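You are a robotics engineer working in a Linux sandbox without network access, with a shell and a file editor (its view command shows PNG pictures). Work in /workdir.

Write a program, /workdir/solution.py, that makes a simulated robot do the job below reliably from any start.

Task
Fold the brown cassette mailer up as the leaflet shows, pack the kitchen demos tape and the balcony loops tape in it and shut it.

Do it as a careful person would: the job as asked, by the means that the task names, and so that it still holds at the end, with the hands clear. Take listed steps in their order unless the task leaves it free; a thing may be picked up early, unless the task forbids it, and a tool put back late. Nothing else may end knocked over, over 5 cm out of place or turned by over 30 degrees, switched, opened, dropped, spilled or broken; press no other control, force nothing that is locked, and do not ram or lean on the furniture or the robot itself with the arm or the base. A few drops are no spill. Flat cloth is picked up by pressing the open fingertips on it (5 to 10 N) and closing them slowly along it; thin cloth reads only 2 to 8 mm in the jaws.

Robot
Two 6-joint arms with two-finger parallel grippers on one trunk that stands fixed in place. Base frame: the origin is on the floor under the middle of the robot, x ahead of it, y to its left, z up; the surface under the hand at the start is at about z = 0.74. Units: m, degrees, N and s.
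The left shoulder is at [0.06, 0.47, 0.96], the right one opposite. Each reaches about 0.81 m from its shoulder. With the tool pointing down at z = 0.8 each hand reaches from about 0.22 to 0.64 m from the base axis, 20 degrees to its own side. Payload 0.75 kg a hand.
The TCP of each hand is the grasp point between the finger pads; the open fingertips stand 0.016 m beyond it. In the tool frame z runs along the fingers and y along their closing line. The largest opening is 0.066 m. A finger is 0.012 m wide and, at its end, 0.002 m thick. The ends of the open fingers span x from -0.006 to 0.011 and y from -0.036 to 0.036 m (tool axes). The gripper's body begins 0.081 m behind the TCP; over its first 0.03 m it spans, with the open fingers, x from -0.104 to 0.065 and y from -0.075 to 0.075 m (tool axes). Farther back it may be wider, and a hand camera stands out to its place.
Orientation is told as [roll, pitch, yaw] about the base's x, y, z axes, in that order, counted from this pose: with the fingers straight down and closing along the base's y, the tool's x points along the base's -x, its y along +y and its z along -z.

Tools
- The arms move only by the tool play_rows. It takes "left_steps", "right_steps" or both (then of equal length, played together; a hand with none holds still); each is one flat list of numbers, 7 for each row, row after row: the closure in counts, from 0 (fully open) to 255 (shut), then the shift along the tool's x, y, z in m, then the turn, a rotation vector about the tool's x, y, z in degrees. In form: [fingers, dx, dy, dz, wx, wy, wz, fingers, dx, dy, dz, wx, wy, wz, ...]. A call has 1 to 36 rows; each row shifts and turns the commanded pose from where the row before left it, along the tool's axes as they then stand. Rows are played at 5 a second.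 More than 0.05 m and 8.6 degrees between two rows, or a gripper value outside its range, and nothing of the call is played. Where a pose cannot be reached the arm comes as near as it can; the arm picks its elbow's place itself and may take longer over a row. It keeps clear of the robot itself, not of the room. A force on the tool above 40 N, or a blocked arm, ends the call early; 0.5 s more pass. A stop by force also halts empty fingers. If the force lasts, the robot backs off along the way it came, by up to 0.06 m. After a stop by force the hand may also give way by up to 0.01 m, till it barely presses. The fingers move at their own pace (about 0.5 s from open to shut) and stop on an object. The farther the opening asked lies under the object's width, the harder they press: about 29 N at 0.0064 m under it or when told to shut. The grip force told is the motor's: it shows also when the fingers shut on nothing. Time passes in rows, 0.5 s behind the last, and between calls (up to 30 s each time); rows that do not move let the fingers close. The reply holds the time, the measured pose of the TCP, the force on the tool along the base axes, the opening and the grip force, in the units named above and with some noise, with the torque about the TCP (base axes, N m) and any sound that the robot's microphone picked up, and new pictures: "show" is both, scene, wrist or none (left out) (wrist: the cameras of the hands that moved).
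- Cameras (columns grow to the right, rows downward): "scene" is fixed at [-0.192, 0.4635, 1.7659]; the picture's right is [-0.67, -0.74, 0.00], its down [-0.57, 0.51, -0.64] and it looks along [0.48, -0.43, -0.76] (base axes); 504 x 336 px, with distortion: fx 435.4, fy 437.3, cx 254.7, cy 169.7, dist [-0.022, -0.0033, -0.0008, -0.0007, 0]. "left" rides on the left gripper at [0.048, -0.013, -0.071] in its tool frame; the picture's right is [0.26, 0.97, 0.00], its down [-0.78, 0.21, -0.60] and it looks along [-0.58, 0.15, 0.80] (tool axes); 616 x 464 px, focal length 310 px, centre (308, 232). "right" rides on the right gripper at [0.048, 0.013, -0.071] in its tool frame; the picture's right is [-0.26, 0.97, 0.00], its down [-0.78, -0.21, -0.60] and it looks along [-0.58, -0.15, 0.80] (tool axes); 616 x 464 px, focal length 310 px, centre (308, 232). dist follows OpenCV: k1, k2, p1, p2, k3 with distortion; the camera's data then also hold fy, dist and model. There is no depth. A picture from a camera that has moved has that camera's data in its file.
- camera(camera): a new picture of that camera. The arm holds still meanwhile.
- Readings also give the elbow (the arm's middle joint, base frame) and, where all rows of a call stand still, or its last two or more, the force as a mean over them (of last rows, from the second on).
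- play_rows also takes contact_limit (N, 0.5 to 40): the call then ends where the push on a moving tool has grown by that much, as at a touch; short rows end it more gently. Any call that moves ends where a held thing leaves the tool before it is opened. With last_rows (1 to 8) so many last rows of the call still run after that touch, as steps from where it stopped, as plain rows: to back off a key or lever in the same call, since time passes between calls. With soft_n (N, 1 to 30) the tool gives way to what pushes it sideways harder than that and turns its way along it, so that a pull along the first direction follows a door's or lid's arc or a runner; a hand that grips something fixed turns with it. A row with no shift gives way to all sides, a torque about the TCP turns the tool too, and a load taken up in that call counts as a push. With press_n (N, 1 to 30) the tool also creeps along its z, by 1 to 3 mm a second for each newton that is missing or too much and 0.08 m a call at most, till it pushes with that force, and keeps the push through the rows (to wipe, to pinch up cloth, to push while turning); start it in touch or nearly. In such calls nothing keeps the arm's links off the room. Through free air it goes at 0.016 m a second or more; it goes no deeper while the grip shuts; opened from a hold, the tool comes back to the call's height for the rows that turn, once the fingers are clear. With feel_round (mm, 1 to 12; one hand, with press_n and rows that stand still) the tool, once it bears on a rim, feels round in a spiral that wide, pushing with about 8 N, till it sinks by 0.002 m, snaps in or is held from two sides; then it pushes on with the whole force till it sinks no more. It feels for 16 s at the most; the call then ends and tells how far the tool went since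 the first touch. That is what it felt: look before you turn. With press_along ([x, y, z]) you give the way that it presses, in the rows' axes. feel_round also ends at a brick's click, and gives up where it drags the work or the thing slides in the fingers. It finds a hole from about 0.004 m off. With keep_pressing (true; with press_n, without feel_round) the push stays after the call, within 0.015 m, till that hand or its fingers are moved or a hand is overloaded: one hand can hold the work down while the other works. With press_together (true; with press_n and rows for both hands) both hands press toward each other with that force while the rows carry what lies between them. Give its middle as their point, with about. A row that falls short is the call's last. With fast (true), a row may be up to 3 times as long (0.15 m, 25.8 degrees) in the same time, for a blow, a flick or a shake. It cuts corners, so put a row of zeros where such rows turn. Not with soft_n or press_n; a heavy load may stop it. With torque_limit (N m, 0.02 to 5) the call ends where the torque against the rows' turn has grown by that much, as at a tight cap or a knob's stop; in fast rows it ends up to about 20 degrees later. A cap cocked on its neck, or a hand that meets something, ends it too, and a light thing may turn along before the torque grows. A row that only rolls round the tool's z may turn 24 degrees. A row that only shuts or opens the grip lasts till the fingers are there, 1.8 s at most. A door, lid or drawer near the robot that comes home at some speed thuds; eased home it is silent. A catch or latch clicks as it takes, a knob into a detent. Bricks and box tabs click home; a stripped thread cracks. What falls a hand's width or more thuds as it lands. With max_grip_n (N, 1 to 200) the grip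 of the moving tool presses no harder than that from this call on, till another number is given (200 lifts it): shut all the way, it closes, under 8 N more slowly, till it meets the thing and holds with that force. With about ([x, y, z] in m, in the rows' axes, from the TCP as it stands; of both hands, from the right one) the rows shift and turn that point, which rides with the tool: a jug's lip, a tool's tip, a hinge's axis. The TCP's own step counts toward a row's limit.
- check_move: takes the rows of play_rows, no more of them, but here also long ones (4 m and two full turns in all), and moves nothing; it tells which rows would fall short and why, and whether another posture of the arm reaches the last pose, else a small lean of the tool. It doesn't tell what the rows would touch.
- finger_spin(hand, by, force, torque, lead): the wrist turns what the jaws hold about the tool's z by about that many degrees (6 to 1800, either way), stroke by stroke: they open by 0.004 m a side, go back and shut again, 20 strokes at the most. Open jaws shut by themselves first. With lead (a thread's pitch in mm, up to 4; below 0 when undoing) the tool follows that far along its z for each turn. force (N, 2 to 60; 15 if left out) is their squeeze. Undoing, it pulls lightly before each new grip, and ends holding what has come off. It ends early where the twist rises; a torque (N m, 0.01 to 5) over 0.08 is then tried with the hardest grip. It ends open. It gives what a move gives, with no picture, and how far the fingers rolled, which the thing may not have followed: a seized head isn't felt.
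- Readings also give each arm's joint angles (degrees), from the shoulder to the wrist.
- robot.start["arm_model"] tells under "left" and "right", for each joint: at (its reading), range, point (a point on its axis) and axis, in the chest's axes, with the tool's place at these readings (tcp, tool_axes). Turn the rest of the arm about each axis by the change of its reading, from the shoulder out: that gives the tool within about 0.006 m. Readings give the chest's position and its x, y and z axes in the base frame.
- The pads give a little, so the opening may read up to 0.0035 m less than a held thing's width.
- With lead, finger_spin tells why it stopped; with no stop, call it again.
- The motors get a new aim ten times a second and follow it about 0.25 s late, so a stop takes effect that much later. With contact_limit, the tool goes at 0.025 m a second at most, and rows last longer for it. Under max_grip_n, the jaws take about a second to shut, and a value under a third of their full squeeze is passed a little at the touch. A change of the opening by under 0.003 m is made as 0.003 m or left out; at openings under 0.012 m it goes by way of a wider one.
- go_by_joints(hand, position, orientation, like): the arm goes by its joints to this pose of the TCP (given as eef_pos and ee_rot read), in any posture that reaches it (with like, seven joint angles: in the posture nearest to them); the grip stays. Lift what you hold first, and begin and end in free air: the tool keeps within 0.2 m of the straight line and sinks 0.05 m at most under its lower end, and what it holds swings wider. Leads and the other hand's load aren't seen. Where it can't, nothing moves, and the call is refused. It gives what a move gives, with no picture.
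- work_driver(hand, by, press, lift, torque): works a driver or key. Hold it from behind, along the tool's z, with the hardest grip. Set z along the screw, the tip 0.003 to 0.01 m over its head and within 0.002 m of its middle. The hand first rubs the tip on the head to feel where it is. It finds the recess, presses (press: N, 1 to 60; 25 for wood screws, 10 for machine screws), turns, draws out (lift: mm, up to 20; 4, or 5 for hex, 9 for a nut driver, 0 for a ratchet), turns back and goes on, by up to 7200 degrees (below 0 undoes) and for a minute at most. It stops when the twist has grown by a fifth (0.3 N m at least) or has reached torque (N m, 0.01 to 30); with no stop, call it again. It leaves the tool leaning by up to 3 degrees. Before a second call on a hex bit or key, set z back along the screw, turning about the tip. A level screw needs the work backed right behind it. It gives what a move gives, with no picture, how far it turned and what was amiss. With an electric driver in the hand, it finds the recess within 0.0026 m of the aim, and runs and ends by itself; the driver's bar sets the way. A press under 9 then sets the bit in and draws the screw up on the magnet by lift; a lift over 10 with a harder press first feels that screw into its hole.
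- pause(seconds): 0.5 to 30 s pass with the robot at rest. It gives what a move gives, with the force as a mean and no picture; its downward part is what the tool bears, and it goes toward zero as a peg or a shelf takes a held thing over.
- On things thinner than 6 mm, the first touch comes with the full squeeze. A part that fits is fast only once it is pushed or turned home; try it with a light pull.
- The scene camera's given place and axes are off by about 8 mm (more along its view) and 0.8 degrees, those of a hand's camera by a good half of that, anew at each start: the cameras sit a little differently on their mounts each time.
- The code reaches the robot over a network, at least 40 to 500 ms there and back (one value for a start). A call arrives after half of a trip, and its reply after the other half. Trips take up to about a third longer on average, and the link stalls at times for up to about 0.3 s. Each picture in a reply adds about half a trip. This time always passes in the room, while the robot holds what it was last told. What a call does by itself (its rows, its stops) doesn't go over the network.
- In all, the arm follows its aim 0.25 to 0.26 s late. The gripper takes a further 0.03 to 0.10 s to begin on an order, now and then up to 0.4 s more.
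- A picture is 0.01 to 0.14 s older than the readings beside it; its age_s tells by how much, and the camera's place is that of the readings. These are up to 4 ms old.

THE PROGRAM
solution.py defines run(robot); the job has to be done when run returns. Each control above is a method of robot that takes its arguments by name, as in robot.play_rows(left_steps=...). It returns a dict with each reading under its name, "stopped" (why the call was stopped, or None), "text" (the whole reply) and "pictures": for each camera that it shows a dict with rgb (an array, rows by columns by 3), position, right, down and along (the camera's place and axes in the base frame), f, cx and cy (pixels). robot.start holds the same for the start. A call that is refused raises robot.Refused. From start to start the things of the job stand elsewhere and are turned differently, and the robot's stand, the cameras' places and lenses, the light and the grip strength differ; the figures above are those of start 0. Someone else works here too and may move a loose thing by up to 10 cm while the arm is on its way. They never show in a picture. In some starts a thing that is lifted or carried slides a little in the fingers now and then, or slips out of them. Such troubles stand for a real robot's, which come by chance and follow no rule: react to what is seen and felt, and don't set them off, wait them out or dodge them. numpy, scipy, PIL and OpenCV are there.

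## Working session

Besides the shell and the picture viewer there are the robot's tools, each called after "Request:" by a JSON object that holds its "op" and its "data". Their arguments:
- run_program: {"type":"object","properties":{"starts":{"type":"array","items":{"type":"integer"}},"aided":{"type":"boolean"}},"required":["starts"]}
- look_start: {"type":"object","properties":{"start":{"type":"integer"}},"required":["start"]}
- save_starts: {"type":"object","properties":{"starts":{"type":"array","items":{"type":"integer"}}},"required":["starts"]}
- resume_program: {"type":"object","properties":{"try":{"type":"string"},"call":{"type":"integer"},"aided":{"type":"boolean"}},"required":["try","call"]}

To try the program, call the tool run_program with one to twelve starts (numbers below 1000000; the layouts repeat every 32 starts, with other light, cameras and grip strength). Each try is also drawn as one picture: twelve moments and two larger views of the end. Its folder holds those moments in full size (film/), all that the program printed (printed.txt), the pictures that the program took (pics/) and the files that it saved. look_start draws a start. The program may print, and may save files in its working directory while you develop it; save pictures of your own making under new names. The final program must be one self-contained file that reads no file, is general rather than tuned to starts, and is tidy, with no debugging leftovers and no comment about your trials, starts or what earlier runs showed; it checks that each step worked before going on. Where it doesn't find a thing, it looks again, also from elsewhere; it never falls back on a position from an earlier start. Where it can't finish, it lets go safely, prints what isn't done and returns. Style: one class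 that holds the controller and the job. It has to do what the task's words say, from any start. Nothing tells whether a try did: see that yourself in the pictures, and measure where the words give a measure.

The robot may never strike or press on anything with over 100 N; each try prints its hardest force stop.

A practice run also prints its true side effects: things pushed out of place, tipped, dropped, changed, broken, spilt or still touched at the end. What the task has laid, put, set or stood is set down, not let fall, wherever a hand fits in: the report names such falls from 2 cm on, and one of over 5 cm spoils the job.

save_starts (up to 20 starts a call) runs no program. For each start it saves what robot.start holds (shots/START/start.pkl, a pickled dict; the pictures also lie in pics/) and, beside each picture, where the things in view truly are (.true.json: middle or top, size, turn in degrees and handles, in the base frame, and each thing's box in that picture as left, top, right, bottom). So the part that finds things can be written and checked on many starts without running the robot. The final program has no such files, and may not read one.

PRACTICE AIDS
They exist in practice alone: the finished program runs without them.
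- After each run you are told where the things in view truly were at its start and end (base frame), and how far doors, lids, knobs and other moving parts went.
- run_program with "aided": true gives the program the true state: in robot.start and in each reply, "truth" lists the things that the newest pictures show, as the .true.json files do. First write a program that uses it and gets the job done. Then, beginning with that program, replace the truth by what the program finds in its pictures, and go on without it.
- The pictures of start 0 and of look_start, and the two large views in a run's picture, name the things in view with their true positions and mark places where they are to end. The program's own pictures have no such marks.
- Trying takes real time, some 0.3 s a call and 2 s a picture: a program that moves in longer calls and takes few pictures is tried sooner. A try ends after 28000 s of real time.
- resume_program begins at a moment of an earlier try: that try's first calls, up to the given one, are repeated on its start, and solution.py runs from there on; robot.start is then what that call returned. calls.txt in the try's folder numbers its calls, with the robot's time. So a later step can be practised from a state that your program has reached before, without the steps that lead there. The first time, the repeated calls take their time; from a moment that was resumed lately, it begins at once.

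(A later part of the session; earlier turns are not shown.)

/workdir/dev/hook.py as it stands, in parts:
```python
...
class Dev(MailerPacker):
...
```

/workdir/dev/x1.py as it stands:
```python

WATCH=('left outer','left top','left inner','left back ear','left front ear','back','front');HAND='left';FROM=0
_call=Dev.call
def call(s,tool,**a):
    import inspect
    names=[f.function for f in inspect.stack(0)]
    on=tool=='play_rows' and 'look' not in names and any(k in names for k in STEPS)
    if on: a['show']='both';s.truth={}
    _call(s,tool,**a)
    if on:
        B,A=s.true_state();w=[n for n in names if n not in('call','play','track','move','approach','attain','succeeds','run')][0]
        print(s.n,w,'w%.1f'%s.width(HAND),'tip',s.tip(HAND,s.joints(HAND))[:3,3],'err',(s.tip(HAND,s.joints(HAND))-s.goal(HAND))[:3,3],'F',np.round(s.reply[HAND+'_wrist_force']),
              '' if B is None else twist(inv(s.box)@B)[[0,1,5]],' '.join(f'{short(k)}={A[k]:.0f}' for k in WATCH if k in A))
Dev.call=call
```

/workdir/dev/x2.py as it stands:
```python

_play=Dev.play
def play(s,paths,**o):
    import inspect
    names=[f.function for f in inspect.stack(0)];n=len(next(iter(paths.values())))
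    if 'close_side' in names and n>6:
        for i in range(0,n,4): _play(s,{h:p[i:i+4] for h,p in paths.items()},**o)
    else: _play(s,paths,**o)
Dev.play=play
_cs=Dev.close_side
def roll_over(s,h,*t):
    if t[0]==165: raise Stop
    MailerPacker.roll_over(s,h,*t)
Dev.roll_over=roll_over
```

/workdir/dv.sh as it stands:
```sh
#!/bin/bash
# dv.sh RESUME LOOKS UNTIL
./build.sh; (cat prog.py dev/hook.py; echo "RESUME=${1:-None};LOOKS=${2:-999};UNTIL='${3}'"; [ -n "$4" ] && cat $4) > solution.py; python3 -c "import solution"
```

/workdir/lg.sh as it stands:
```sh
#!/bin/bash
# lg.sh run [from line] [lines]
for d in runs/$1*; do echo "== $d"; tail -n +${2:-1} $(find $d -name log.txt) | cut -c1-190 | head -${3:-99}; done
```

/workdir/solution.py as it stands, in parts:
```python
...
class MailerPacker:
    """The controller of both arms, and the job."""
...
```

```bash
cd /workdir && sed -n 330,600p src/c_job.py
```

```text
        if self.angles["left outer"] < 42:
            for wall in ("front", "back") if self.attempt else ("back",):
                self.sweep_ear(h, wall)
            self.scoop_side(h, grip, 15)
        else:
            self.reach_side(h)
        self.roll_over(h, 75, 95, 115, 138, 160, 180)
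        self.release_side()
        self.close_side(h)
        self.seat_side(h)

    def bring_back(self):
        """Put the standing box back to where both hands reach it."""
        self.stand_by("left")
        self.hold_side(BOX_STATION)
        self.release_side()

    # ------------------------------------------------------------ tapes

    def find_tape(self, name):
        """Find a tape from high up, then measure its spine from straight above."""
        h, plane = "right", place(400, -220, 0) @ shift(z=79)

        def spine(T):
            self.swing(h, inv(self.box) @ T, OPEN)
            patch, error = colour_patch([self.view(h)], TAPES[name], plane, (220, 260), TAPE[:2])
            return plane @ patch, error

        for point in ((280, -200, 1020), (280, -330, 1020), (260, -90, 1020)):
            top, error = spine(aim(h, point))
            for _ in range(3):
                if error[0] < -70:
                    break
                was, (top, error) = top, spine(top @ aim(h, (-35, -13, 85)))
                if abs(error).max() < 9 and norm((top - was)[:3, 3]) < 12:
                    return top
        raise Setback(f"the {name} is not to be seen")

    def lay_tape(self, name, floor):
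        """Stand a tape on its edge in the box, leaning forward, and let it down flat on the lower finger."""
        h, grip = "right", aim("right", (0, 0, -13), 0, 18)
        T = inv(self.box) @ self.find_tape(name) @ grip
        self.swing(h, up(T, 60), 40)
        self.approach(h, up(T, 25))
        self.move(h, T, step=10)
        self.move(h, opening=0, hold=2)
        self.check_grip(h, f"the {name}", 13, 20)

        def leaning(angle, height=0):
            return shift(36, 0, floor + height) @ turn(y=angle - 90) @ turn(z=90) @ shift(0, -8.5, 70) @ grip

        def under_rim(angle, pitch, depth, opening):
            point = (36 - 70 * cos(angle) + depth * cos(pitch) + opening / 2 * sin(pitch), 0,
                     floor + 70 * sin(angle) - depth * sin(pitch) + opening / 2 * cos(pitch))
            return pose(point, leaning(pitch)[:3, :3]), opening

        self.move(h, up(T, 85), step=15)
        self.check_grip(h, f"the {name}", 13, 20)
        self.swing(h, shift(-50, -240, 110) @ leaning(58), angle=5)
        self.approach(h, shift(-40, -100, 90) @ leaning(55), shift(-20, 0, 75) @ leaning(53), leaning(52, 45),
                      leaning(50, 8), step=15)
        self.check_grip(h, f"the {name}", 13, 20)
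        self.move(h, leaning(49, -1), step=3, hold=1)
        self.track({h: [under_rim(49, 49, 13, 17), under_rim(49, 50, 13, 26)]}, step=8, angle=4, hold=1)
        self.track({h: [under_rim(42, 59, 11, 30), under_rim(35, 68, 9, 35), under_rim(30, 76, 7, 40)]},
                   step=4, angle=4, hold=1)
        self.track({h: [under_rim(27, 77, 1, 40), under_rim(25, 77, -8, 40)]}, step=3, angle=4, hold=1)
        T = back(self.goal(h), 60)
        self.move(h, T, shift(-50, -20, 45) @ T, shift(-50, -120, 60) @ T)

    def centre_tape(self, name, offset, top):
        """Feel that a tape lies flat, and draw it to the middle of the back wall, clear of flap and wings."""
        h = "right"
        T = shift(-12, offset[1], top + 1) @ turn(y=-20) @ turn(z=90) @ aim(h, (0, 0, 0), 0, 20)
        self.swing(h, shift(-80, -130, 130) @ T, 0)
        self.approach(h, back(T, 80), back(T, 20))
        self.move(h, T, step=4)
        self.press(h, 5)
        self.move(h, hold=2)
        flat = abs(self.held_up(h) + 1) < 6
        self.move(h, shift(np.clip(16 - offset[0], 0, 20), -offset[1]) @ T, step=2, hold=2)
        self.press(h, 0)
        T = back(self.goal(h), 85)
        self.move(h, up(self.goal(h), 5), T, shift(-40, -120, 45) @ T)
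        if flat:
            self.packed.append(name)

    def pack_tape(self, name):
        floor = CARD + TAPE[1] * len(self.packed)
        if self.offset_from(BOX_STATION) > 25:
            return self.bring_back()
        self.stand_by("left")
        patch, error = colour_patch(self.views, TAPES[name], self.box @ shift(z=floor + TAPE[1]), (52, 76), TAPE[::2])
        if error[0] < -60:
            return self.lay_tape(name, floor)
        self.centre_tape(name, np.clip(patch[:2, 3], -20, 20) * (abs(error).max() < 14), floor + TAPE[1])

    # ------------------------------------------------------------ the lid

    def crease_flap(self):
        h = "left"
        if self.offset_from(BOX_STATION) > 25:
            return self.bring_back()

        def grip(angle):
            return clamp("flap", {**WALLS_UP, "lid": self.angles["lid"], "flap": angle}, 240, 36, -118, 1)

        now = self.angles["flap"]
        self.stand_by("right")
        self.swing(h, up(back(grip(now), 70), 20), 30)
        self.approach(h, back(grip(now), 45))
        self.move(h, grip(now), step=12, hold=1)
        self.move(h, opening=0, hold=2)
        self.check_grip(h, "the tuck flap", 1, 5)
        self.press(h, 10)
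        self.move(h, hold=1)
        self.move(h, *[grip(a) for a in (15, 30, 45, 60, 75, 90, 110, 132) if a > now], angle=4, hold=1)
        self.angles["flap"] = 76
        self.call("pause", seconds=30)
        self.move(h, grip(110), grip(90), grip(76), angle=4)
        self.press(h, 0)
        self.move(h, opening=20, hold=2)
        self.move(h, back(grip(76), 50), up(back(grip(76), 80), 40))

    def crease_wing(self, h):
        """Hold the front wall in the other hand and push a wing round until it stays square to the lid."""
        holder, wing, s = OTHER[h], f"{h} wing", SIGN[h]
        y, lean, face, duck = (-22, 8, -1, 22) if holder == "left" else (27, 38, 1, 0)
        T = clamp("front", WALLS_UP, -91, -s * y, s * lean, -s * face)
        way_in = [back(pose(T[:3, 3], (turn(y=-k * duck) @ T)[:3, :3]), distance)
                  for distance, k in ((60, 1), (32, 1), (10, 1), (0, .6), (0, 0))]
        way_in[0] = shift(-20, -40 * s, 20) @ way_in[0]
        stops, postures = list(WING_POSTURES[h]), np.array(list(WING_POSTURES[h].values()))

        def behind(angle, gap=4):
            lid = self.angles["lid"] + np.interp(angle, (0, 20, 60, 140), (0, 6, 6, -3))
            point = spot(wing, {**WALLS_UP, "lid": lid, wing: angle}, 155.5, 110 * s, -gap)
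            return aim(h, point, *[np.interp(angle, stops, course) for course in postures.T])

        self.stand_by(h)
        self.swing(holder, way_in[0], 30)
        self.approach(holder, way_in[1])
        self.move(holder, *way_in[2:], step=10, hold=1)
        self.move(holder, opening=0, hold=2)
        self.check_grip(holder, "the front wall", 1, 5)
        if self.offset_from(BOX_STATION) > 10:
            self.carry(BOX_STATION, holder)
        self.press(holder, 10)
        self.move(holder, hold=1)
        now = np.clip(self.angles[wing], 0, 70)
        self.swing(h, up(back(behind(now, 20), 60), 20), 0)
        self.move(h, back(behind(now, 20), 40), behind(now, 20), step=15, hold=1)
        self.move(h, *[behind(a) for a in (now, 15, 30, 50, 70, 90, 110, 125, 140, 155, stops[-1]) if a >= now],
                  step=8, hold=1)
        self.angles[wing] = 96
        self.call("pause", seconds=30)
        self.move(h, *[behind(a) for a in (140, 120, 100, 80, 62)], step=8)
        self.move(h, back(behind(60), 40), up(back(behind(60), 80), 40))
        self.press(holder, 0)
        self.move(holder, opening=26, hold=2)
        self.move(holder, *way_in[-2::-1], step=15)

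    def shut_lid(self):
        """Straddle the corner of lid and flap, bring it down with the flap squeezed in, and press the lid home."""
        h, now = "left", self.angles["lid"]

        def leaning(point, fore):
            return pose(point) @ turn(y=-fore) @ turn(x=-15) @ turn(z=-90) @ DOWN

        def astride(lid):
            flap = np.interp(lid - now, (0, 15), (self.angles["flap"], np.interp(lid, (15, 35, 54, 66, 70),
                                                                                 (86, 92, 116, 116, 110))))
            angles = {**WALLS_UP, "lid": lid, "flap": flap}
            a, b = spot("flap", angles, 244, 0), spot("lid", angles, 212 - np.interp(lid, (0, 8, 50), (8, 12, 28)), 0)
            return leaning((a + b) / 2, np.degrees(np.arctan2(b[2] - a[2], b[0] - a[0]))), norm(b - a)

        def on_lid(lid, opening, fore):
            return by_finger(leaning(spot("lid", {**WALLS_UP, "lid": lid}, 184, 0), fore), opening, 1), opening

        T, opening = astride(now)
        self.stand_by("right")
        self.swing(h, shift(0, 10, 40) @ T, opening + 8)
        self.approach(h, up(T, 10))
        self.move(h, T, step=3)
        self.press(h, 4, fore=1)
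        self.track({h: [astride(a) for a in (now + 4, 15, 22, 28, 35, 42, 48, 54, 58, 62, 66, 70) if a >= now + 4]},
                   step=4, angle=4, hold=1)
        self.track({h: [on_lid(71, 44, 28), on_lid(76, 56, 22)]}, step=4, angle=4, hold=1)
        self.press(h, 10, 1)
        self.track({h: [on_lid(a, 62, 15) for a in (80, 84, 87, 90)]}, step=4, angle=4, hold=2)
        self.press(h, 16, 1)
        self.move(h, hold=4)
        if self.held_up(h) > 7:
            raise Setback("the lid does not go down")
        self.angles.update(lid=90, flap=90)
        self.call("pause", seconds=10)
        self.press(h, 0)
        self.move(h, up(self.goal(h), 100))

    # ------------------------------------------------------------ the job

    def stages(self):
        """The job in order: what is to be done, its test, the step toward it, and the creases that this changes."""
        def at_least(panel, angle):
            return lambda: self.angles[panel] > angle

        for wall, stations in (("back", (BACK_STATION, FRONT_STATION)), ("front", (FRONT_STATION, EAR_STATION))):
            yield (f"{wall} wall up", at_least(wall, 66), partial(self.fold_wall, wall, *stations),
                   (wall, f"left {wall} ear"))
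        for h in SIGN:
            yield (f"{h} ears in", partial(self.ears_in, h), partial(self.fold_ears, h),
                   ("back", "front", f"{h} back ear", f"{h} front ear"))
        for h, step in (("right", self.fold_right_side), ("left", self.fold_left_side)):
            yield f"{h} side wall rolled", partial(self.side_done, h), step, (f"{h} outer",)
        for name in TAPES:
            yield f"{name} packed", lambda name=name: name in self.packed, partial(self.pack_tape, name), ()
        yield "tuck flap bent", at_least("flap", 65), self.crease_flap, ("flap",)
        for h in SIGN:
            yield f"{h} wing bent", at_least(f"{h} wing", 60), partial(self.crease_wing, h), ("lid", f"{h} wing")
        yield "lid shut", at_least("lid", 87), self.shut_lid, ("lid", "flap")

    def succeeds(self, action, *arguments):
        try:
            action(*arguments)
        except Setback as setback:
            print(f"Setback: {setback}")
            self.let_go()
            return False
        return True

    def attain(self, done, step, changed):
        """Repeat a step, and look after each, until its test holds."""
        for self.attempt in range(TRIES):
            if done():
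                return
            self.succeeds(step)
            if not any(self.succeeds(self.look, changed) for _ in range(3)):
                raise Setback("the mailer could not be measured")
        if not done():
            raise Setback("it did not work in several tries")

    def run(self):
        stages = list(self.stages())
        try:
            self.calibrate()
            self.look()
            while stages:
                self.attain(*stages[0][1:])
                stages.pop(0)
            print("Done: both tapes are packed and the mailer is shut.")
        except Setback as setback:
            print(f"Stopped: {setback}. Not done: {', '.join(stage[0] for stage in stages)}.")
            self.let_go()


def run(robot):
    MailerPacker(robot).run()
```

```bash
cd /workdir && sed -n 1,250p src/a_geo.py
```

```text
"""Fold the cassette mailer, pack both tapes in it and shut it.

Lengths are in mm and angles in degrees; joint vectors are in radians. Unless it says otherwise, a hand's
pose is that of the point between its fingertips, in the mailer's frame: origin under the middle of the base,
x toward the lid, y to the left, z up.
"""
import re
from contextlib import suppress
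from functools import partial
from types import SimpleNamespace

import cv2
import numpy as np
from numpy.linalg import inv, norm
from scipy.ndimage import gaussian_filter, map_coordinates
from scipy.optimize import least_squares
from scipy.spatial.transform import Rotation

SIGN = {"left": 1, "right": -1}
OTHER = {"left": "right", "right": "left"}
TABLE = 740
OPEN = 66


# ---------------------------------------------------------------- poses

def sin(angle):
    return np.sin(np.radians(angle))


def cos(angle):
    return np.cos(np.radians(angle))


def pose(point, axes=np.eye(3)):
    T = np.eye(4)
    T[:3, :3], T[:3, 3] = axes, point[:3]
    return T


def shift(x=0, y=0, z=0):
    return pose((x, y, z))


def turn(x=0, y=0, z=0, about=(0, 0, 0)):
    """Rotation by a rotation vector about a point."""
    R = cv2.Rodrigues(np.radians([x, y, z], dtype=float))[0]
    return pose(about - R @ about, R)


def from_twist(v):
    return shift(*v[:3]) @ turn(*v[3:])


def twist(T):
    return np.r_[T[:3, 3], Rotation.from_matrix(T[:3, :3]).as_rotvec(degrees=True)]


def between(A, B, t):
    return A @ from_twist(t * twist(inv(A) @ B))


def steps_between(A, B, length, angle):
    """How many steps of at most this length and angle lead from A to B."""
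    v = twist(inv(A) @ B)
    return int(max(norm(v[:3]) / length, norm(v[3:]) / angle)) + 1


def up(T, distance):
    return shift(z=distance) @ T


def back(T, distance):
    return T @ shift(z=-distance)


def place(x, y, yaw):
    """A pose on the table, in the robot's frame."""
    return shift(x, y, TABLE) @ turn(z=yaw)


def yaw_of(T):
    return np.degrees(np.arctan2(T[1, 0], T[0, 0]))


DOWN = np.diag([-1., 1, -1, 1])


def aim(h, point, yaw=0, fore=0, out=0):
    """Hand h at a point, leaning toward the robot by fore and to its own side by out; yaw is mirrored too."""
    s = SIGN[h]
    return pose(point) @ turn(-s * out, -fore) @ turn(z=s * yaw) @ DOWN


def by_finger(T, opening, finger):
    """The hand's pose when the tip of one finger (+1 or -1 along the tool's y) is at T."""
    return T @ shift(y=-finger * (opening / 2 + 1))


# ---------------------------------------------------------------- arms

TIP = shift(3.6, 0, 16)
JOINT_POINTS = np.array([[60, 470, 912], [60, 470, 960], [119.6, 470, 1260], [119.6, 470, 1460],
                         [119.6, 470, 1560], [119.6, 470, 1664.7], [119.6, 470, 1759.8]])
JOINT_RANGE = np.radians([[-175, 175], [-104, 70], [2, 178], [-175, 175], [-105, 126], [-175, 175]])
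LINK_MASSES = (.7, .7, .9)
# How far each joint trails its command, in degrees: for each N m of the arm's weight, through friction, and
# for each N m of an outer load.
SAG = np.array([0, .16, .07, .5, .1, 0])
FRICTION = np.array([.14, .6, .4, .08, .22, .2])
FRICTION_PER_WEIGHT = np.array([0, .04, 0, 0, 0, 0])
GIVE = np.array([.43, .2, .2, .6, .3, 1])


def linkage(h, q):
    """Points and axes of the joints, and the TCP's pose, in the robot's frame."""
    s = SIGN[h]
    T, points, axes = np.eye(4), [], []
    for point, axis, angle in zip(JOINT_POINTS * [1, s, 1], [(0, 0, -s), (0, 1, 0), (0, 1, 0), (0, 0, -s),
                                                             (0, 1, 0), (0, 0, -s)], np.degrees(q)):
        T = T @ turn(*np.multiply(axis, angle), about=point)
        points.append(T[:3, :3] @ point + T[:3, 3])
        axes.append(T[:3, :3] @ axis)
    return np.array(points), np.array(axes), T @ pose(JOINT_POINTS[6] * [1, s, 1])


def forward(h, q):
    return linkage(h, q)[2]


def wrap(angle):
    return (angle + np.pi) % (2 * np.pi) - np.pi


def inverse(h, T, near=None, flipped=False):
    """Joints for a TCP pose: those nearest to near, else those with the wrist bent the given way."""
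    s = SIGN[h]
    wrist = T[:3, 3] - 199.8 * T[:3, 2] - JOINT_POINTS[1] * [1, s, 1]
    upper, fore, crank = np.hypot(59.6, 300), 300, np.arctan2(59.6, 300)
    c = (wrist @ wrist - upper ** 2 - fore ** 2) / (2 * upper * fore)
    if abs(c) > 1:
        raise Setback(f"the {h} hand does not reach")
    azimuth, elbow = np.arctan2(wrist[1], wrist[0]), np.arccos(c)
    pitch = np.arctan2(norm(wrist[:2]), wrist[2]) - np.arctan2(fore * np.sin(elbow), upper + fore * c)
    M = (turn(z=np.degrees(azimuth)) @ turn(y=np.degrees(pitch + elbow)))[:3, :3].T @ T[:3, :3]
    both = [np.array([-s * azimuth, pitch - crank, elbow + crank, -s * np.arctan2(k * M[1, 2], k * M[0, 2]),
                      k * np.arctan2(norm(M[:2, 2]), M[2, 2]), -s * np.arctan2(k * M[2, 1], -k * M[2, 0])])
            for k in (1, -1)]
    if near is None:
        return both[flipped]
    return min((near + wrap(q - near) for q in both), key=lambda q: abs(q - near).sum())


def in_range(q, margin=0):
    return (abs(q - JOINT_RANGE.mean(1)) <= np.ptp(JOINT_RANGE, axis=1) / 2 - np.radians(margin)).all()


def lead(h, q, way, wrench):
    """What to add to the joints so that they get to q, moving this way and exerting this wrench."""
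    points, axes, T = linkage(h, q)
    centres = (points[2], points[4], back(T, 100)[:3, 3])
    weight = sum(mass * (np.cross(centre - points, [0, 0, -9.8]) * axes).sum(1) * (np.arange(6) <= joint)
                 for mass, centre, joint in zip(LINK_MASSES, centres, (1, 2, 5))) / 1000
    load = (np.cross(axes, T[:3, 3] - points) @ wrench[:3] + axes @ wrench[3:]) / 1000
    loaded = np.ones(6)
    loaded[1:3] = .3 + .7 * np.clip(abs(1 - load[1:3] / weight[1:3]), 0, 1)
    return np.radians(-SAG * weight + loaded * way * (FRICTION + FRICTION_PER_WEIGHT * abs(weight)) + GIVE * load)


# ---------------------------------------------------------------- the mailer

CARD = 3


def blank():
    """Each panel of the flat blank: its parent, a point on its crease, the crease's axis and its outline."""
    round_end = [(212, 67.5), (244, 67), (254, 64), (260.5, 56.7), (263.3, 47)]
    panels = {
        "base": (None, (0, 0), (0, 0), [(-52.5, -83.3), (52.5, -83.3), (52.5, 83.3), (-52.5, 83.3)]),
        "front": ("base", (-52.5, 0), (0, 1), [(-52.5, 80), (-110, 80), (-110, -80), (-52.5, -80)]),
        "back": ("base", (52.5, 0), (0, -1), [(52.5, -80), (110.5, -80), (110.5, 80), (52.5, 80)]),
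        "lid": ("back", (110.5, 0), (0, -1), [(110.5, -72), (212, -72), (212, 72), (110.5, 72)]),
        "flap": ("lid", (212, 0), (0, -1), [(x, -y) for x, y in round_end] + round_end[::-1])}
    ear = [(55.5, 80), (108.5, 80), (106.5, 103), (92.5, 126.8), (58.5, 126.8), (55.5, 122)]
    wing = [(112.5, 72), (204, 72), (188.3, 120), (157, 120), (139.3, 109.8), (125.3, 97.5), (115.5, 84)]
    for h, s in SIGN.items():
        for name, parent, crease, outline in (
                ("front ear", "front", 80, [(-x, y) for x, y in ear]),
                ("back ear", "back", 80, ear),
                ("outer", "base", 83.3, [(-54, 83.3), (54, 83.3), (54, 141.2), (-54, 141.2)]),
                ("top", f"{h} outer", 141.2, [(-49.5, 141.2), (49.5, 141.2), (49.5, 148.1), (-49.5, 148.1)]),
                ("inner", f"{h} top", 148.1, [(-49.5, 148.1), (49.5, 148.1), (47, 203), (-47, 203)]),
                ("wing", "lid", 72, wing)):
            panels[f"{h} {name}"] = (parent, (0, s * crease), (s, 0), [(x, s * y) for x, y in outline])
    return panels


PANELS = blank()
SIDE_PARTS = ("outer", "top", "inner")
# The angles that a side's three creases take on as it is pushed up and rolled over.
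ROLLING = np.array([[0, 0, 0], [30, 7, 6], [55, 11, 9], [78, 18, 13], [90, 32, 16], [90, 68, 22], [90, 85, 32],
                    [90, 90, 48], [90, 90, 70], [90, 90, 90]])
# The angles at which a side comes to rest: flat, lifted, raised, sprung back from rolling, and locked.
SIDE_STATES = [(0, 0, 0), (10, 1, 0), (30, 6, 2), (51, 30, 2), (51, 47, 30), (51, 47, 65), (90, 90, 90)]
WALLS_UP = {"front": 90, "back": 90}


def folded(angles):
    """Where each panel lies at these crease angles, as a move from its place in the flat blank."""
    frames = {"base": np.eye(4)}
    for name, (parent, point, axis, _) in PANELS.items():
        if parent:
            angle = angles.get(name, 0)
            frames[name] = frames[parent]
            if angle:
                frames[name] = frames[name] @ turn(axis[0] * angle, axis[1] * angle, about=(*point, CARD / 2))
    return frames


def spot(panel, angles, x, y, z=0):
    """Where a point of the flat blank lies at these angles; z = 0 is the panel's outer face."""
    return (folded(angles)[panel] @ [x, y, z, 1])[:3]


def clamp(panel, angles, x, y, heading, face):
    """A grip on both faces of a panel, the fingers pointing along heading in the flat blank."""
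    along, closing = np.array([cos(heading), sin(heading), 0]), np.array([0, 0, face])
    return folded(angles)[panel] @ pose((x, y, CARD / 2), np.c_[np.cross(closing, along), closing, along])


def side_angles(h, total):
    return {f"{h} {part}": np.interp(total, ROLLING.sum(1), ROLLING[:, i]) for i, part in enumerate(SIDE_PARTS)}


def states(name):
    """The angles that a crease may have come to; an outer wall's crease stands for its whole side."""
    if "outer" in name:
        return [{name.replace("outer", part): a for part, a in zip(SIDE_PARTS, state)} for state in SIDE_STATES]
    return [{name: angle} for angle in ([*range(0, 77, 4), 90] if name == "lid" else range(0, 121, 4))]


def rim_samples(spacing=4):
    """Points all round each panel: the panel's number, the point on both faces, and the rim's direction."""
    owner, points, directions = [], [], []
    for number, (*_, outline) in enumerate(PANELS.values()):
        for a, b in zip(np.array(outline), np.roll(outline, 1, 0)):
            count = max(1, int(norm(b - a) / spacing))
            for t in (np.arange(count) + .5) / count:
                owner.append(number)
                points.append([[*(a + t * (b - a)), z, 1] for z in (0, CARD)])
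```

```bash
cd /workdir && ./lg.sh 056_start53 0 60 | cut -c1-200; cat >> dev/hook.py <<'EOF'
FIRST=0
_st=MailerPacker.stages
Dev.stages=lambda s:list(_st(s))[FIRST:]
EOF
(cat dev/x1.py dev/x2.py; echo "STEPS=('roll_over','close_side');HAND='right';FIRST=4;WATCH=('right outer','right top','right inner','right back ear','right front ear','back','front')") > /tmp/x.py; ./dv.sh "('056_start53',263)" 1 "" /tmp/x.py; tail -5 solution.py
```

```text
== runs/056_start53
44 CAL True good [10, 8] cpu 4 [-0.3  0.1 -0.5  1.4 -0.8  2.5] [ 0.3  0.4 -0.3 -2.  -0.2 -4. ]
48 t104 box 319,200,20 e[ 3.3 -4.9 -0.1] q0.98 c0 
64 t136 box 318,200,21 e[ 3.  -4.7  0.5] q0.98 c0 ba=0/0 lbe=1/1
81 t170 box 318,201,21 e[ 3.  -4.8 -0.2] q0.97 c0 ba=0/0 lbe=12/12
95 t200 box 319,195,21 e[ 2.9 -5.  -0.1] q0.97 c0 ba=0/0 lbe=30/29
107 t225 box 315,213,-0 e[ 4.6 -1.8 -0.2] q0.98 c0 ba=-0 lbe=29/29
128 t303 box 421,221,-11 e[ 5.5 -2.2  0.5] q0.97 c0 ba=77/77 lbe=-3/-3
144 t335 box 419,224,-9 e[ 4.8 -1.7 -0.1] q0.95 c0 fr=-1 lfe=13/12
159 t365 box 419,221,-8 e[ 5.1 -1.9  0.4] q0.97 c0 fr=-0 lfe=30/29
178 t440 box 351,193,-5 e[ 4.2 -2.9 -0.4] q0.94 c0 fr=80 lfe=1/1
208 t564 box 353,192,-5 e[ 3.9 -2.2  0.6] q0.96 c0 fr=80 ba=64 lfe=87/92 lbe=84/79
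237 t694 box 354,193,-5 e[ 4.2 -1.8 -0.1] q0.95 c0 fr=80/79 ba=62/62 lbe=84/78 rfe=87/86 rbe=83/80
263 t783 box 337,125,-5 e[ 5.  -2.  -0.1] q0.76 c0 lbe=84/78 lo=0/10 ro=52/51 rt=28/29 ri=1/2
  287 STOP stopped in row 35 (right hand): the arm was blocked; the commanded pose is now t
Setback: stopped in row 35 (right hand): the arm was blocked; the commanded pose is now the measured one
  300 STOP stopped in row 8 (right hand): the force on the tool passed its limit at 40 N (t
Setback: stopped in row 8 (right hand): the force on the tool passed its limit at 40 N (the readings are from after the stop) (hand on the other arm); the commanded pose is now the measured 
Setback: the robot refused a move: it found no way there; nothing moved
Setback: the robot refused a move: it found no way there; nothing moved
Stopped: the robot refused a move: it found no way there; nothing moved. Not done: right side wall rolled, left side wall rolled, kitchen demos tape packed, balcony loops tape packed, tuck f
def roll_over(s,h,*t):
    if t[0]==165: raise Stop
    MailerPacker.roll_over(s,h,*t)
Dev.roll_over=roll_over
STEPS=('roll_over','close_side');HAND='right';FIRST=4;WATCH=('right outer','right top','right inner','right back ear','right front ear','back','front')
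```

Request:
{"op": "resume_program", "data": {"try": "056_start53", "call": 263, "aided": true}}

```text
start 53: the program ran to its end; ended at 882 s after 43 calls; force stops 0; side effects: none; picture: runs/058_start53/film.png
truly, at the start (base frame, m): brown cassette mailer middle [0.314, 0.203, 0.741], turned -70.0 degrees; kitchen demos tape middle [0.35, -0.066, 0.784], turned -93.0 degrees; brown cassette mailer inside top [0.318, 0.204, 0.743], turned -70.0 degrees; balcony loops tape middle [0.345, -0.146, 0.784], turned -93.0 degrees; brown cassette mailer left back ear middle [0.354, 0.327, 0.741], turned to 0.0 degrees (shut 90.0, open 0.0); brown cassette mailer left outer wall middle [0.276, 0.309, 0.741], turned to -0.0 degrees (shut 90.0, open 0.0); brown cassette mailer left wall top middle [0.265, 0.339, 0.741], turned to 0.0 degrees (shut 90.0, open 0.0); brown cassette mailer back wall middle [0.391, 0.231, 0.741], turned to -0.0 degrees (shut 90.0, open 0.0); brown cassette mailer left inner wall middle [0.254, 0.369, 0.741], turned to 0.0 degrees (shut 90.0, open 0.0); brown cassette mailer left lid wing middle [0.435, 0.345, 0.741], turned to 0.0 degrees (shut 90.0, open 0.0); tape stand middle [0.347, -0.106, 0.753], turned -93.0 degrees; brown cassette mailer left front ear middle [0.204, 0.273, 0.741], turned to -0.0 degrees (shut 90.0, open 0.0); brown cassette mailer lid middle [0.466, 0.258, 0.741], turned to -0.0 degrees (shut 90.0, open 0.0); brown cassette mailer front wall middle [0.238, 0.175, 0.741], turned to 0.0 degrees (shut 90.0, open 0.0); brown cassette mailer right inner wall middle [0.374, 0.037, 0.741], turned to 0.0 degrees (shut 90.0, open 0.0); brown cassette mailer right wall top middle [0.363, 0.067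, 0.741], turned to 0.0 degrees (shut 90.0, open 0.0)
truly, at the end (base frame, m): brown cassette mailer middle [0.329, 0.124, 0.741], turned -97.0 degrees; kitchen demos tape middle [0.35, -0.066, 0.784], turned -93.0 degrees; brown cassette mailer inside top [0.333, 0.123, 0.743], turned -97.0 degrees; balcony loops tape middle [0.345, -0.146, 0.784], turned -93.0 degrees; brown cassette mailer tuck flap middle [0.386, 0.117, 0.927], turned to -0.0 degrees (shut 90.0, open 0.0); brown cassette mailer right lid wing middle [0.373, 0.025, 0.851], turned to 0.3 degrees (shut 90.0, open 0.0); brown cassette mailer left lid wing middle [0.394, 0.21, 0.851], turned to 0.4 degrees (shut 90.0, open 0.0); brown cassette mailer lid middle [0.384, 0.117, 0.85], turned to -0.3 degrees (shut 90.0, open 0.0); brown cassette mailer right wall top middle [0.32, 0.044, 0.799], turned to 91.3 degrees (shut 90.0, open 0.0); brown cassette mailer right outer wall middle [0.319, 0.041, 0.771], turned to 89.5 degrees (shut 90.0, open 0.0); brown cassette mailer right inner wall middle [0.32, 0.048, 0.771], turned to 88.0 degrees (shut 90.0, open 0.0); brown cassette mailer left front ear middle [0.308, 0.208, 0.77], turned to 87.3 degrees (shut 90.0, open 0.0); brown cassette mailer right back ear middle [0.35, 0.041, 0.77], turned to 89.4 degrees (shut 90.0, open 0.0); brown cassette mailer right front ear middle [0.29, 0.048, 0.77], turned to 89.4 degrees (shut 90.0, open 0.0); brown cassette mailer left back ear middle [0.37, 0.206, 0.77], turned to 73.4 degrees (shut 90.0, open 0.0); brown cassette mailer left inner wall middle [0.349, 0.298, 0.756], turned to 0.2 degrees (shut 90.0, open 0.0)
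truly, parts that move: brown cassette mailer left back ear turns from 90 (shut) to 0 (open) degrees: 0 at the start, 0 to 78.9 on the way, 73.4 at the end; brown cassette mailer left outer wall turns from 90 (shut) to 0 (open) degrees: -0 at the start, -0 to 10.1 on the way, 8.9 at the end; brown cassette mailer left wall top turns from 90 (shut) to 0 (open) degrees: 0 at the start, 0 to 1.1 on the way, 0.7 at the end; brown cassette mailer back wall turns from 90 (shut) to 0 (open) degrees: -0 at the start, -0 to 88.8 on the way, 88.8 at the end; brown cassette mailer left inner wall turns from 90 (shut) to 0 (open) degrees: 0 at the start, 0 to 0.3 on the way, 0.2 at the end; brown cassette mailer left lid wing turns from 90 (shut) to 0 (open) degrees: 0 at the start, 0 to 0.4 on the way, 0.4 at the end; brown cassette mailer left front ear turns from 90 (shut) to 0 (open) degrees: -0 at the start, -0 to 91.4 on the way, 87.3 at the end; brown cassette mailer lid turns from 90 (shut) to 0 (open) degrees: -0 at the start, -0.6 to -0 on the way, -0.3 at the end
0 setbacks; stopped by hook
```

```bash
cd /workdir && cat runs/058_start53/log.txt | cut -c1-220; ls runs/058_start53/pics | head -80; sed -n 262,290p runs/056_start53/calls.txt | cut -c1-200
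```

```text
275 roll_over w60.5 tip [ -8.5 -66.1  62.2] err [0.5 0.9 5.2] F [-2. -8.  3.] [-4.   2.1 -0.9] ro=90 rt=70 ri=10 rbe=90 rfe=90 fr=88
276 roll_over w53.8 tip [ -6.7 -63.6  47.4] err [-0.3  0.9  4.5] F [-3. -8.  2.] [-4.   2.1 -0.9] ro=88 rt=92 ri=11 rbe=89 rfe=89 fr=88
277 roll_over w41.7 tip [ -5.6 -63.8  37.2] err [0.2 2.6 6.7] F [-3. -7.  4.] [-4.   2.1 -0.9] ro=89 rt=99 ri=23 rbe=89 rfe=89 fr=88
278 roll_over w34.3 tip [ -5.9 -67.   30.6] err [0.1 3.6 6.5] F [-3. -8.  3.] [-4.   2.1 -0.9] ro=90 rt=99 ri=39 rbe=89 rfe=89 fr=88
279 close_side w34.3 tip [ -9.4 -72.5   6.6] err [-3.4 -4.5 -7.8] F [-4. -8.  3.] [-4.   2.1 -0.9] ro=89 rt=98 ri=62 rbe=89 rfe=89 fr=88
280 close_side w33.9 tip [ -8.9 -69.7   2.9] err [-2.9 -2.4 -0.6] F [-3. -7.  8.] [-4.   2.1 -0.9] ro=89 rt=98 ri=59 rbe=89 rfe=89 fr=88
281 close_side w33.9 tip [ -8.9 -69.6   2.8] err [-2.9 -2.3 -0.7] F [-3. -6.  9.] [-4.   2.1 -0.9] ro=89 rt=98 ri=59 rbe=89 rfe=89 fr=88
282 close_side w21.1 tip [ -9.2 -72.5   4.2] err [-3.2  2.3  0.2] F [ 5. 10. -1.] [-4.1  3.1 -0.9] ro=89 rt=80 ri=88 rbe=89 rfe=89 fr=88
283 close_side w8.2 tip [ -8.4 -78.4   3.4] err [-2.4  4.4 -0.6] F [ 5. 15.  0.] [-4.1  3.1 -0.9] ro=90 rt=71 ri=109 rbe=90 rfe=90 fr=88
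284 close_side w8.6 tip [ -8.1 -79.    4.2] err [-2.1  2.8  0.2] F [-5. -8.  0.] [-4.   2.1  0.1] ro=90 rt=71 ri=109 rbe=90 rfe=90 fr=88
285 close_side w16.4 tip [ -7.  -77.5   6.5] err [-1.   2.3  2.5] F [-5. -9.  2.] [-4.   2.1  0.1] ro=90 rt=78 ri=102 rbe=90 rfe=90 fr=88
286 close_side w16.4 tip [ -5.4 -77.9  19.6] err [0.6 1.9 1.6] F [ 3.  8. -2.] [-4.   2.1  0.1] ro=90 rt=78 ri=101 rbe=90 rfe=90 fr=88
  287 heard click, click
287 close_side w9.0 tip [ -5.6 -79.1  21.2] err [0.4 0.7 3.2] F [ 5. 10. -1.] [-5.   2.   0.1] ro=90 rt=80 ri=100 rbe=90 rfe=90 fr=88
288 close_side w9.0 tip [ -5.7 -79.1  21.5] err [0.3 0.7 3.5] F [ 5. 11.  0.] [-5.   2.   0.1] ro=90 rt=80 ri=100 rbe=90 rfe=90 fr=88
289 close_side w9.4 tip [ -6.1 -79.2   7.7] err [-0.1  0.6  0.9] F [ 2.  6. 18.] [-5.   2.   0.1] ro=90 rt=80 ri=100 rbe=90 rfe=90 fr=88
290 close_side w9.0 tip [ -6.5 -79.4   3.1] err [-0.5  0.4 -0.9] F [ 1.  5. 17.] [-5.   2.   0.1] ro=90 rt=80 ri=100 rbe=90 rfe=90 fr=89
291 close_side w21.1 tip [ -6.1 -82.1   2.5] err [-0.1 -2.3 -1.5] F [-3. -6.  5.] [-5.   2.   0.1] ro=90 rt=80 ri=99 rbe=89 rfe=90 fr=89
292 close_side w21.8 tip [ -6.  -83.2  84.4] err [ 0.  -3.4 -5.6] F [ 0.  0. -2.] [-5.   2.   0.1] ro=90 rt=80 ri=99 rbe=89 rfe=90
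306 t882 box 332,120,-7 e[ 3.9 -3.4  0.4] q0.69 c2 lbe=84/73 lo=0/9 ro=45/90 rt=30/91 ri=2/88
stopped by hook
311_right.json
311_right.png
312_left.json
312_left.png
313_right.json
313_right.png
323_right.json
323_right.png
323_scene.json
323_scene.png
324_right.json
324_right.png
324_scene.json
324_scene.png
325_right.json
325_right.png
325_scene.json
325_scene.png
326_right.json
326_right.png
326_scene.json
326_scene.png
327_right.json
327_right.png
327_scene.json
327_scene.png
328_right.json
328_right.png
328_scene.json
328_scene.png
329_right.json
329_right.png
329_scene.json
329_scene.png
330_right.json
330_right.png
330_scene.json
330_scene.png
331_right.json
331_right.png
331_scene.json
331_scene.png
332_right.json
332_right.png
332_scene.json
332_scene.png
333_right.json
333_right.png
333_scene.json
333_scene.png
334_right.json
334_right.png
334_scene.json
334_scene.png
335_right.json
335_right.png
335_scene.json
335_scene.png
336_right.json
336_right.png
336_scene.json
336_scene.png
337_right.json
337_right.png
337_scene.json
337_scene.png
338_right.json
338_right.png
338_scene.json
338_scene.png
339_right.json
339_right.png
339_scene.json
339_scene.png
340_right.json
340_right.png
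340_scene.json
340_scene.png
353_left.json
353_left.png
262 781.9 s play_rows
263 783.2 s play_rows
264 787.1 s play_rows
265 793.4 s play_rows
266 794.9 s play_rows
267 796.0 s play_rows
268 797.1 s play_rows
269 798.2 s play_rows
270 799.6 s play_rows
271 800.7 s play_rows
272 803.2 s play_rows
273 808.5 s play_rows
274 810.4 s play_rows
275 816.4 s play_rows
276 819.5 s play_rows
277 822.2 s play_rows
278 825.4 s play_rows
279 826.7 s play_rows
280 827.7 s play_rows
281 830.2 s play_rows
282 832.7 s play_rows
283 834.3 s play_rows
284 836.3 s play_rows
285 838.0 s play_rows
286 839.8 s play_rows
287 847.6 s play_rows
288 849.0 s play_rows
289 850.9 s play_rows
290 853.0 s play_rows
```

```bash
cd /workdir && cat dev/vt.py; sed -n 250,470p src/a_geo.py
```

```text
import sys,time,glob;sys.path.insert(0,'/workdir/dev')
from mock2 import *
def cuboid(T, size): return np.array([(*size * (np.array(corner) - .5), 1) for corner in np.ndindex(2, 2, 2)]) @ T.T
from PIL import Image
def load(run,n):
    m=MailerPacker.__new__(MailerPacker);m.__dict__.update(pickle.load(open(f'/workdir/runs/{run}/s{n}.pkl','rb')));return m
def mkview(d):
    v=SimpleNamespace(**d);v.rgb=cv2.imdecode(d['png'],1);read_colours(v,v.rgb);return v
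def picview(m,run,name):
    st=int(run.split('start')[1])%32;h=name.split('_')[1];nom=MailerPacker(Robot(st)).arms[h].mount
    j=json.load(open(f'/workdir/runs/{run}/pics/{name}.json'));u,_,w=np.linalg.svd(np.c_[j['right'],j['down'],j['along']])
    q=inverse(h,pose(1000*np.array(j['position']),u@w)@inv(nom))
    v=SimpleNamespace(hand=h,joints=q,focal=j['f'],centre=np.array([j['cx'],j['cy']]),camera=m.tcp(h,q)@m.arms[h].mount,rgb=np.array(Image.open(f'/workdir/runs/{run}/pics/{name}.png').convert('RGB')))
    read_colours(v,v.rgb);return v
def draw(v,bodies,colour=None,camera=None):
    im=v.rgb.copy()
    if colour: im=(im*.6).astype(np.uint8);im[cv2.resize(v.marks[colour],im.shape[1::-1])>0]+=100
    for b in bodies:
        c=project(v,b@inv(v.camera if camera is None else camera).T);cv2.polylines(im,[cv2.convexHull(np.round(16*np.clip(c-.5,-2000,2000)).astype(np.int32))],True,(0,255,0),1,cv2.LINE_AA,4)
    return im
def sheet(ims,cols=3,scale=.8):
    ims=[cv2.resize(i,None,fx=scale,fy=scale,interpolation=cv2.INTER_AREA) for i in ims];ims+=[ims[0]*0]*(-len(ims)%cols)
    Image.fromarray(np.vstack([np.hstack(ims[i:i+cols]) for i in range(0,len(ims),cols)])).save('/workdir/m.png')
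                points.append([[*(a + t * (b - a)), z, 1] for z in (0, CARD)])
                directions.append([*(b - a) / norm(b - a), 0, 0])
    return np.array(owner), np.array(points), np.array(directions)


RIM_OWNER, RIM_POINTS, RIM_DIRECTIONS = rim_samples()
PRISMS = [np.array([(x, y, z, 1) for x, y in outline for z in (0, CARD)]) for *_, outline in PANELS.values()]


def solids(box, angles):
    return [prism @ (box @ frame).T for prism, frame in zip(PRISMS, folded(angles).values())]


TAPE = np.array([109, 17, 70])
TAPES = {"kitchen demos tape": "orange", "balcony loops tape": "blue"}


# ---------------------------------------------------------------- pictures

def project(view, points):
    """Pixels of points given in the camera's frame."""
    return view.focal * points[..., :2] / np.maximum(points[..., 2:3], 1) + view.centre


def read_colours(view, rgb):
    """Take the light's cast from the grey table, and mark card, tapes and the dark robot in the picture."""
    rgb = gaussian_filter(rgb.astype(np.float32), (.8, .8, 0)) + 1
    red, yellow = np.log(rgb[..., 0] / rgb[..., 1]), np.log(rgb[..., 1] / rgb[..., 2])
    bright = rgb.max(-1)
    grey = (bright > 60) & (abs(red) < .12) & (abs(yellow) < .22)
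    cast = np.median(red[grey]), np.median(yellow[grey])
    red, yellow = red - cast[0], yellow - cast[1]
    view.light = np.median(bright[grey])
    view.grey = rgb.mean(-1)
    view.warmth = (rgb[..., 0] - np.exp(sum(cast)) * rgb[..., 2]) / view.light
    dark = (bright < .36 * view.light) & (abs(red + yellow) < .35) | (bright < .15 * view.light)
    view.dark = cv2.dilate(dark.astype(np.uint8), np.ones((5, 5)))
    marks = {"card": (red > .1) & (yellow > .17), "blue": (red < -.25) & (yellow < -.35),
             "orange": (red > .5) & (yellow > .4) & (bright * (1 - np.exp(-red)) > .22 * view.light)}
    view.marks = {name: cv2.resize(np.where(dark, 0, 2. * mark - 1).astype(np.float32), None, fx=.5, fy=.5,
                                   interpolation=cv2.INTER_AREA) for name, mark in marks.items()}


def silhouette(view, camera, bodies, shape, scale=1):
    """The mask of convex bodies as a camera at this pose sees them."""
    mask, T = np.zeros(shape, np.uint8), inv(camera).T
    for body in bodies:
        corners = np.clip(project(view, body @ T) * scale - .5, -2000, 2000)
        cv2.fillConvexPoly(mask, cv2.convexHull(np.round(16 * corners).astype(np.int32)), 1, shift=4)
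    return mask


def overlap(views, colour, bodies):
    """Pixels of this colour less pixels of other colours under the bodies' silhouette."""
    return sum(cv2.sumElems(view.marks[colour] * silhouette(view, view.camera, bodies, view.marks[colour].shape, .5))[0]
               for view in views)


def climb(score, x, steps, rounds=4):
    """Pattern search for the highest score, halving the steps in each round."""
    x, steps = np.array(x, float), np.diag(steps).astype(float)
    best = score(x)
    for _ in range(rounds):
        improved = True
        while improved:
            improved = False
            for step in (*steps, *-steps):
                value = score(x + step)
                if value > best:
                    x, best, improved = x + step, value, True
        steps /= 2
    return x, best


def sample(image, pixels):
    return map_coordinates(image, [pixels[..., 1] - .5, pixels[..., 0] - .5], order=1, mode="nearest")


def inside(image, pixels, margin):
    return ((pixels > margin) & (pixels < np.array(image.shape[::-1]) - margin)).all(-1)


def colour_patch(views, colour, plane, half, size):
    """The patch of a colour that is most nearly of this size, if it lies in a plane, up to half from its origin.

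    Returns its pose in the plane, with x along it, and how far its length and width are off.
    """
    x, y = np.meshgrid(np.arange(-half[0], half[0] + 1), np.arange(-half[1], half[1] + 1))
    points, mask = np.stack([x, y, 0 * x, 1 + 0 * x], -1) @ plane.T, np.zeros(x.shape, np.uint8)
    for view in views:
        pixels = project(view, points @ inv(view.camera).T) / 2
        mask |= inside(view.marks[colour], pixels, 0) & (sample(view.marks[colour], pixels) > 0)
    mask = cv2.morphologyEx(np.pad(mask, 9), cv2.MORPH_CLOSE, np.ones((9, 9)))
    patches = [(np.eye(4), -np.array(size))]
    for contour in cv2.findContours(mask, cv2.RETR_EXTERNAL, cv2.CHAIN_APPROX_NONE)[0]:
        centre, (a, b), angle = cv2.minAreaRect(contour)
        if cv2.contourArea(contour) > .5 * a * b:
            yaw = (angle + 90 * (b > a) + 90) % 180 - 90
            patches.append((shift(*np.array(centre) - half - 9) @ turn(z=yaw), np.array([max(a, b), min(a, b)]) - size))
    return min(patches, key=lambda patch: abs(patch[1]) @ [1, .3])


def image_normals(view, points, directions):
    along = project(view, points + .1 * directions) - project(view, points)
    return along[:, ::-1] * [-1, 1] / (norm(along, axis=1)[:, None] + 1e-9)


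def steepest_fall(image, pixels, normals, reach):
    """Where the image falls most along each normal, and by how much."""
    offsets = np.arange(-reach - 2.5, reach + 2.6, .5)
    profile = sample(image, pixels[:, None] + offsets[:, None] * normals[:, None])
    fall = profile[:, :-4] - profile[:, 4:]
    rows, peak = np.arange(len(fall))[:, None], fall[:, 3:-3].argmax(1)[:, None] + 3 + np.arange(-3, 4)
    weights = np.maximum(fall[rows, peak], 0) ** 2 + 1e-12
    offset = (offsets[2:-2][peak] * weights).sum(1) / weights.sum(1)
    return pixels + offset[:, None] * normals, fall[rows, peak][:, 3]


def card_edges(view, camera, box, angles, reach):
    """Pair the points of the mailer's silhouette with the card's edges near them in the picture."""
    mask = silhouette(view, camera, solids(box, angles), view.warmth.shape)
    frames = (inv(camera) @ box @ np.array(list(folded(angles).values())))[RIM_OWNER]
    points = np.einsum("nij,nfj->nfi", frames, RIM_POINTS)
    normals = image_normals(view, points[:, 0], np.einsum("nij,nj->ni", frames, RIM_DIRECTIONS))
    index, normals = np.tile(np.arange(len(points)), 2), np.r_[normals, -normals]
    both = project(view, points)[index]
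    face = np.einsum("nfi,ni->nf", both, normals).argmax(1)
    pixels = both[np.arange(len(face)), face]
    keep = inside(mask, pixels, reach + 3) & (points[index, 0, 2] > 30)
    for distance in (2.5, 6):
        keep &= sample(mask, pixels + distance * normals) == 0
    keep &= sample(view.dark, pixels + 2 * normals) == 0
    index, face, pixels, normals = index[keep], face[keep], pixels[keep], normals[keep]
    targets, fall = steepest_fall(view.warmth, pixels, normals, reach)
    found = (fall > .05) & (sample(view.dark, targets + 2 * normals) == 0)
    return SimpleNamespace(owner=RIM_OWNER[index[found]], points=RIM_POINTS[index, face][found],
                           targets=targets[found], normals=normals[found], sought=len(index))


def fit_outline(views, box, angles, box_slack, camera_slack, angle_slack, reaches):
    """Adjust the box's place, the cameras and the named angles until the silhouettes lie on the card's edges."""
    slack = np.r_[box_slack, np.tile(camera_slack, len(views)), list(angle_slack.values())]

    def state(x):
        x = x * slack
        cameras = [view.camera @ from_twist(x[3 + 6 * i:9 + 6 * i]) for i, view in enumerate(views)]
        bent = {name: angles[name] + d for name, d in zip(angle_slack, x[3 + 6 * len(views):])}
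        return cameras, box @ shift(x[0], x[1]) @ turn(z=x[2]), {**angles, **bent}

    def misses(x):
        cameras, placed, bent = state(x)
        frames = placed @ np.array(list(folded(bent).values()))
        return np.concatenate([
            ((project(view, np.einsum("nij,nj->ni", (inv(camera) @ frames)[e.owner], e.points)) - e.targets)
             * e.normals).sum(1) for view, camera, e in zip(views, cameras, edges)])

    def residuals(x):
        d = misses(x) / scale
        return np.r_[np.sign(d) * np.sqrt(np.log1p(d ** 2)), 2 * x]

    x = np.zeros(len(slack))
    for reach in reaches:
        cameras, placed, bent = state(x)
        edges, scale = [card_edges(*pair, placed, bent, reach) for pair in zip(views, cameras)], max(.8, reach / 4)
        result = least_squares(residuals, x, max_nfev=12, xtol=1e-3, ftol=1e-4)
        x = result.x
    hits = (abs(misses(x)) < 1.5).sum()
    cameras, placed, bent = state(x)
    return SimpleNamespace(cameras=cameras, box=placed, angles=bent, hits=hits,
                           quality=hits / max(sum(e.sought for e in edges), 60),
                           information=result.jac.T @ result.jac / np.outer(slack, slack))


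def finger_rims(opening):
    """Points, directions and outward directions of the fingers' edges that a hand's camera sees (TCP frame)."""
    rims = []
    for k in (1, -1):
        for s in range(3, 44, 3):
            rims.append([(-1.21 - .364 * s, k * (opening / 2 - .06 + .101 * s), 16 - s), (-.364, .101 * k, -1),
                         (-1, -k, 0)])
            if s < 32:
                rims.append([(8.48 + .203 * s, k * (opening / 2 + 2.11 + .43 * s), 16 - s), (.203, .43 * k, -1),
                             (1, k, 0)])
        rims += [[(x, k * opening / 2, 16), (1, 0, 0), (0, -k, 1)] for x in (0, 2, 4, 6)]
    return np.array(rims, float).transpose(1, 0, 2)


def fit_mount(views, mount):
    """Where a hand's camera sits on the hand, from the fingers' edges in its pictures."""
    slack = np.r_[[6] * 3, [.9] * 3]

    def seen(x, points):
        T = inv(mount) @ from_twist(x * slack)
        return points @ T[:3, :3].T + T[:3, 3]

    def residuals(x):
        return np.concatenate([((project(view, seen(x, points)) - targets) * normals).sum(1)
                               for view, points, targets, normals in edges] + [x])

    x = np.zeros(6)
    for reach in (22, 10, 4, 3):
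        edges = []
        for view in views:
            points, directions, outward = finger_rims(view.opening)
            near = seen(x, points)
            pixels, normals = project(view, near), image_normals(view, near, seen(x, points + directions) - near)
            normals *= np.sign(((project(view, seen(x, points + .1 * outward)) - pixels) * normals).sum(1))[:, None]
            rough, _ = steepest_fall(-np.minimum(view.grey, .65 * view.light), pixels, normals, reach)
            targets, rise = steepest_fall(-view.grey, rough, normals, 1)
            keep = (inside(view.grey, pixels, 5) & (rise > .1 * view.light)
                    & (sample(view.grey, targets - 3 * normals) < .45 * view.light))
            edges.append((view, points[keep], targets[keep], normals[keep]))
        x = least_squares(residuals, x, loss="cauchy", f_scale=max(.7, reach / 5)).x
    return inv(from_twist(x * slack)) @ mount


class Setback(Exception):
    """A step did not go as planned."""
```

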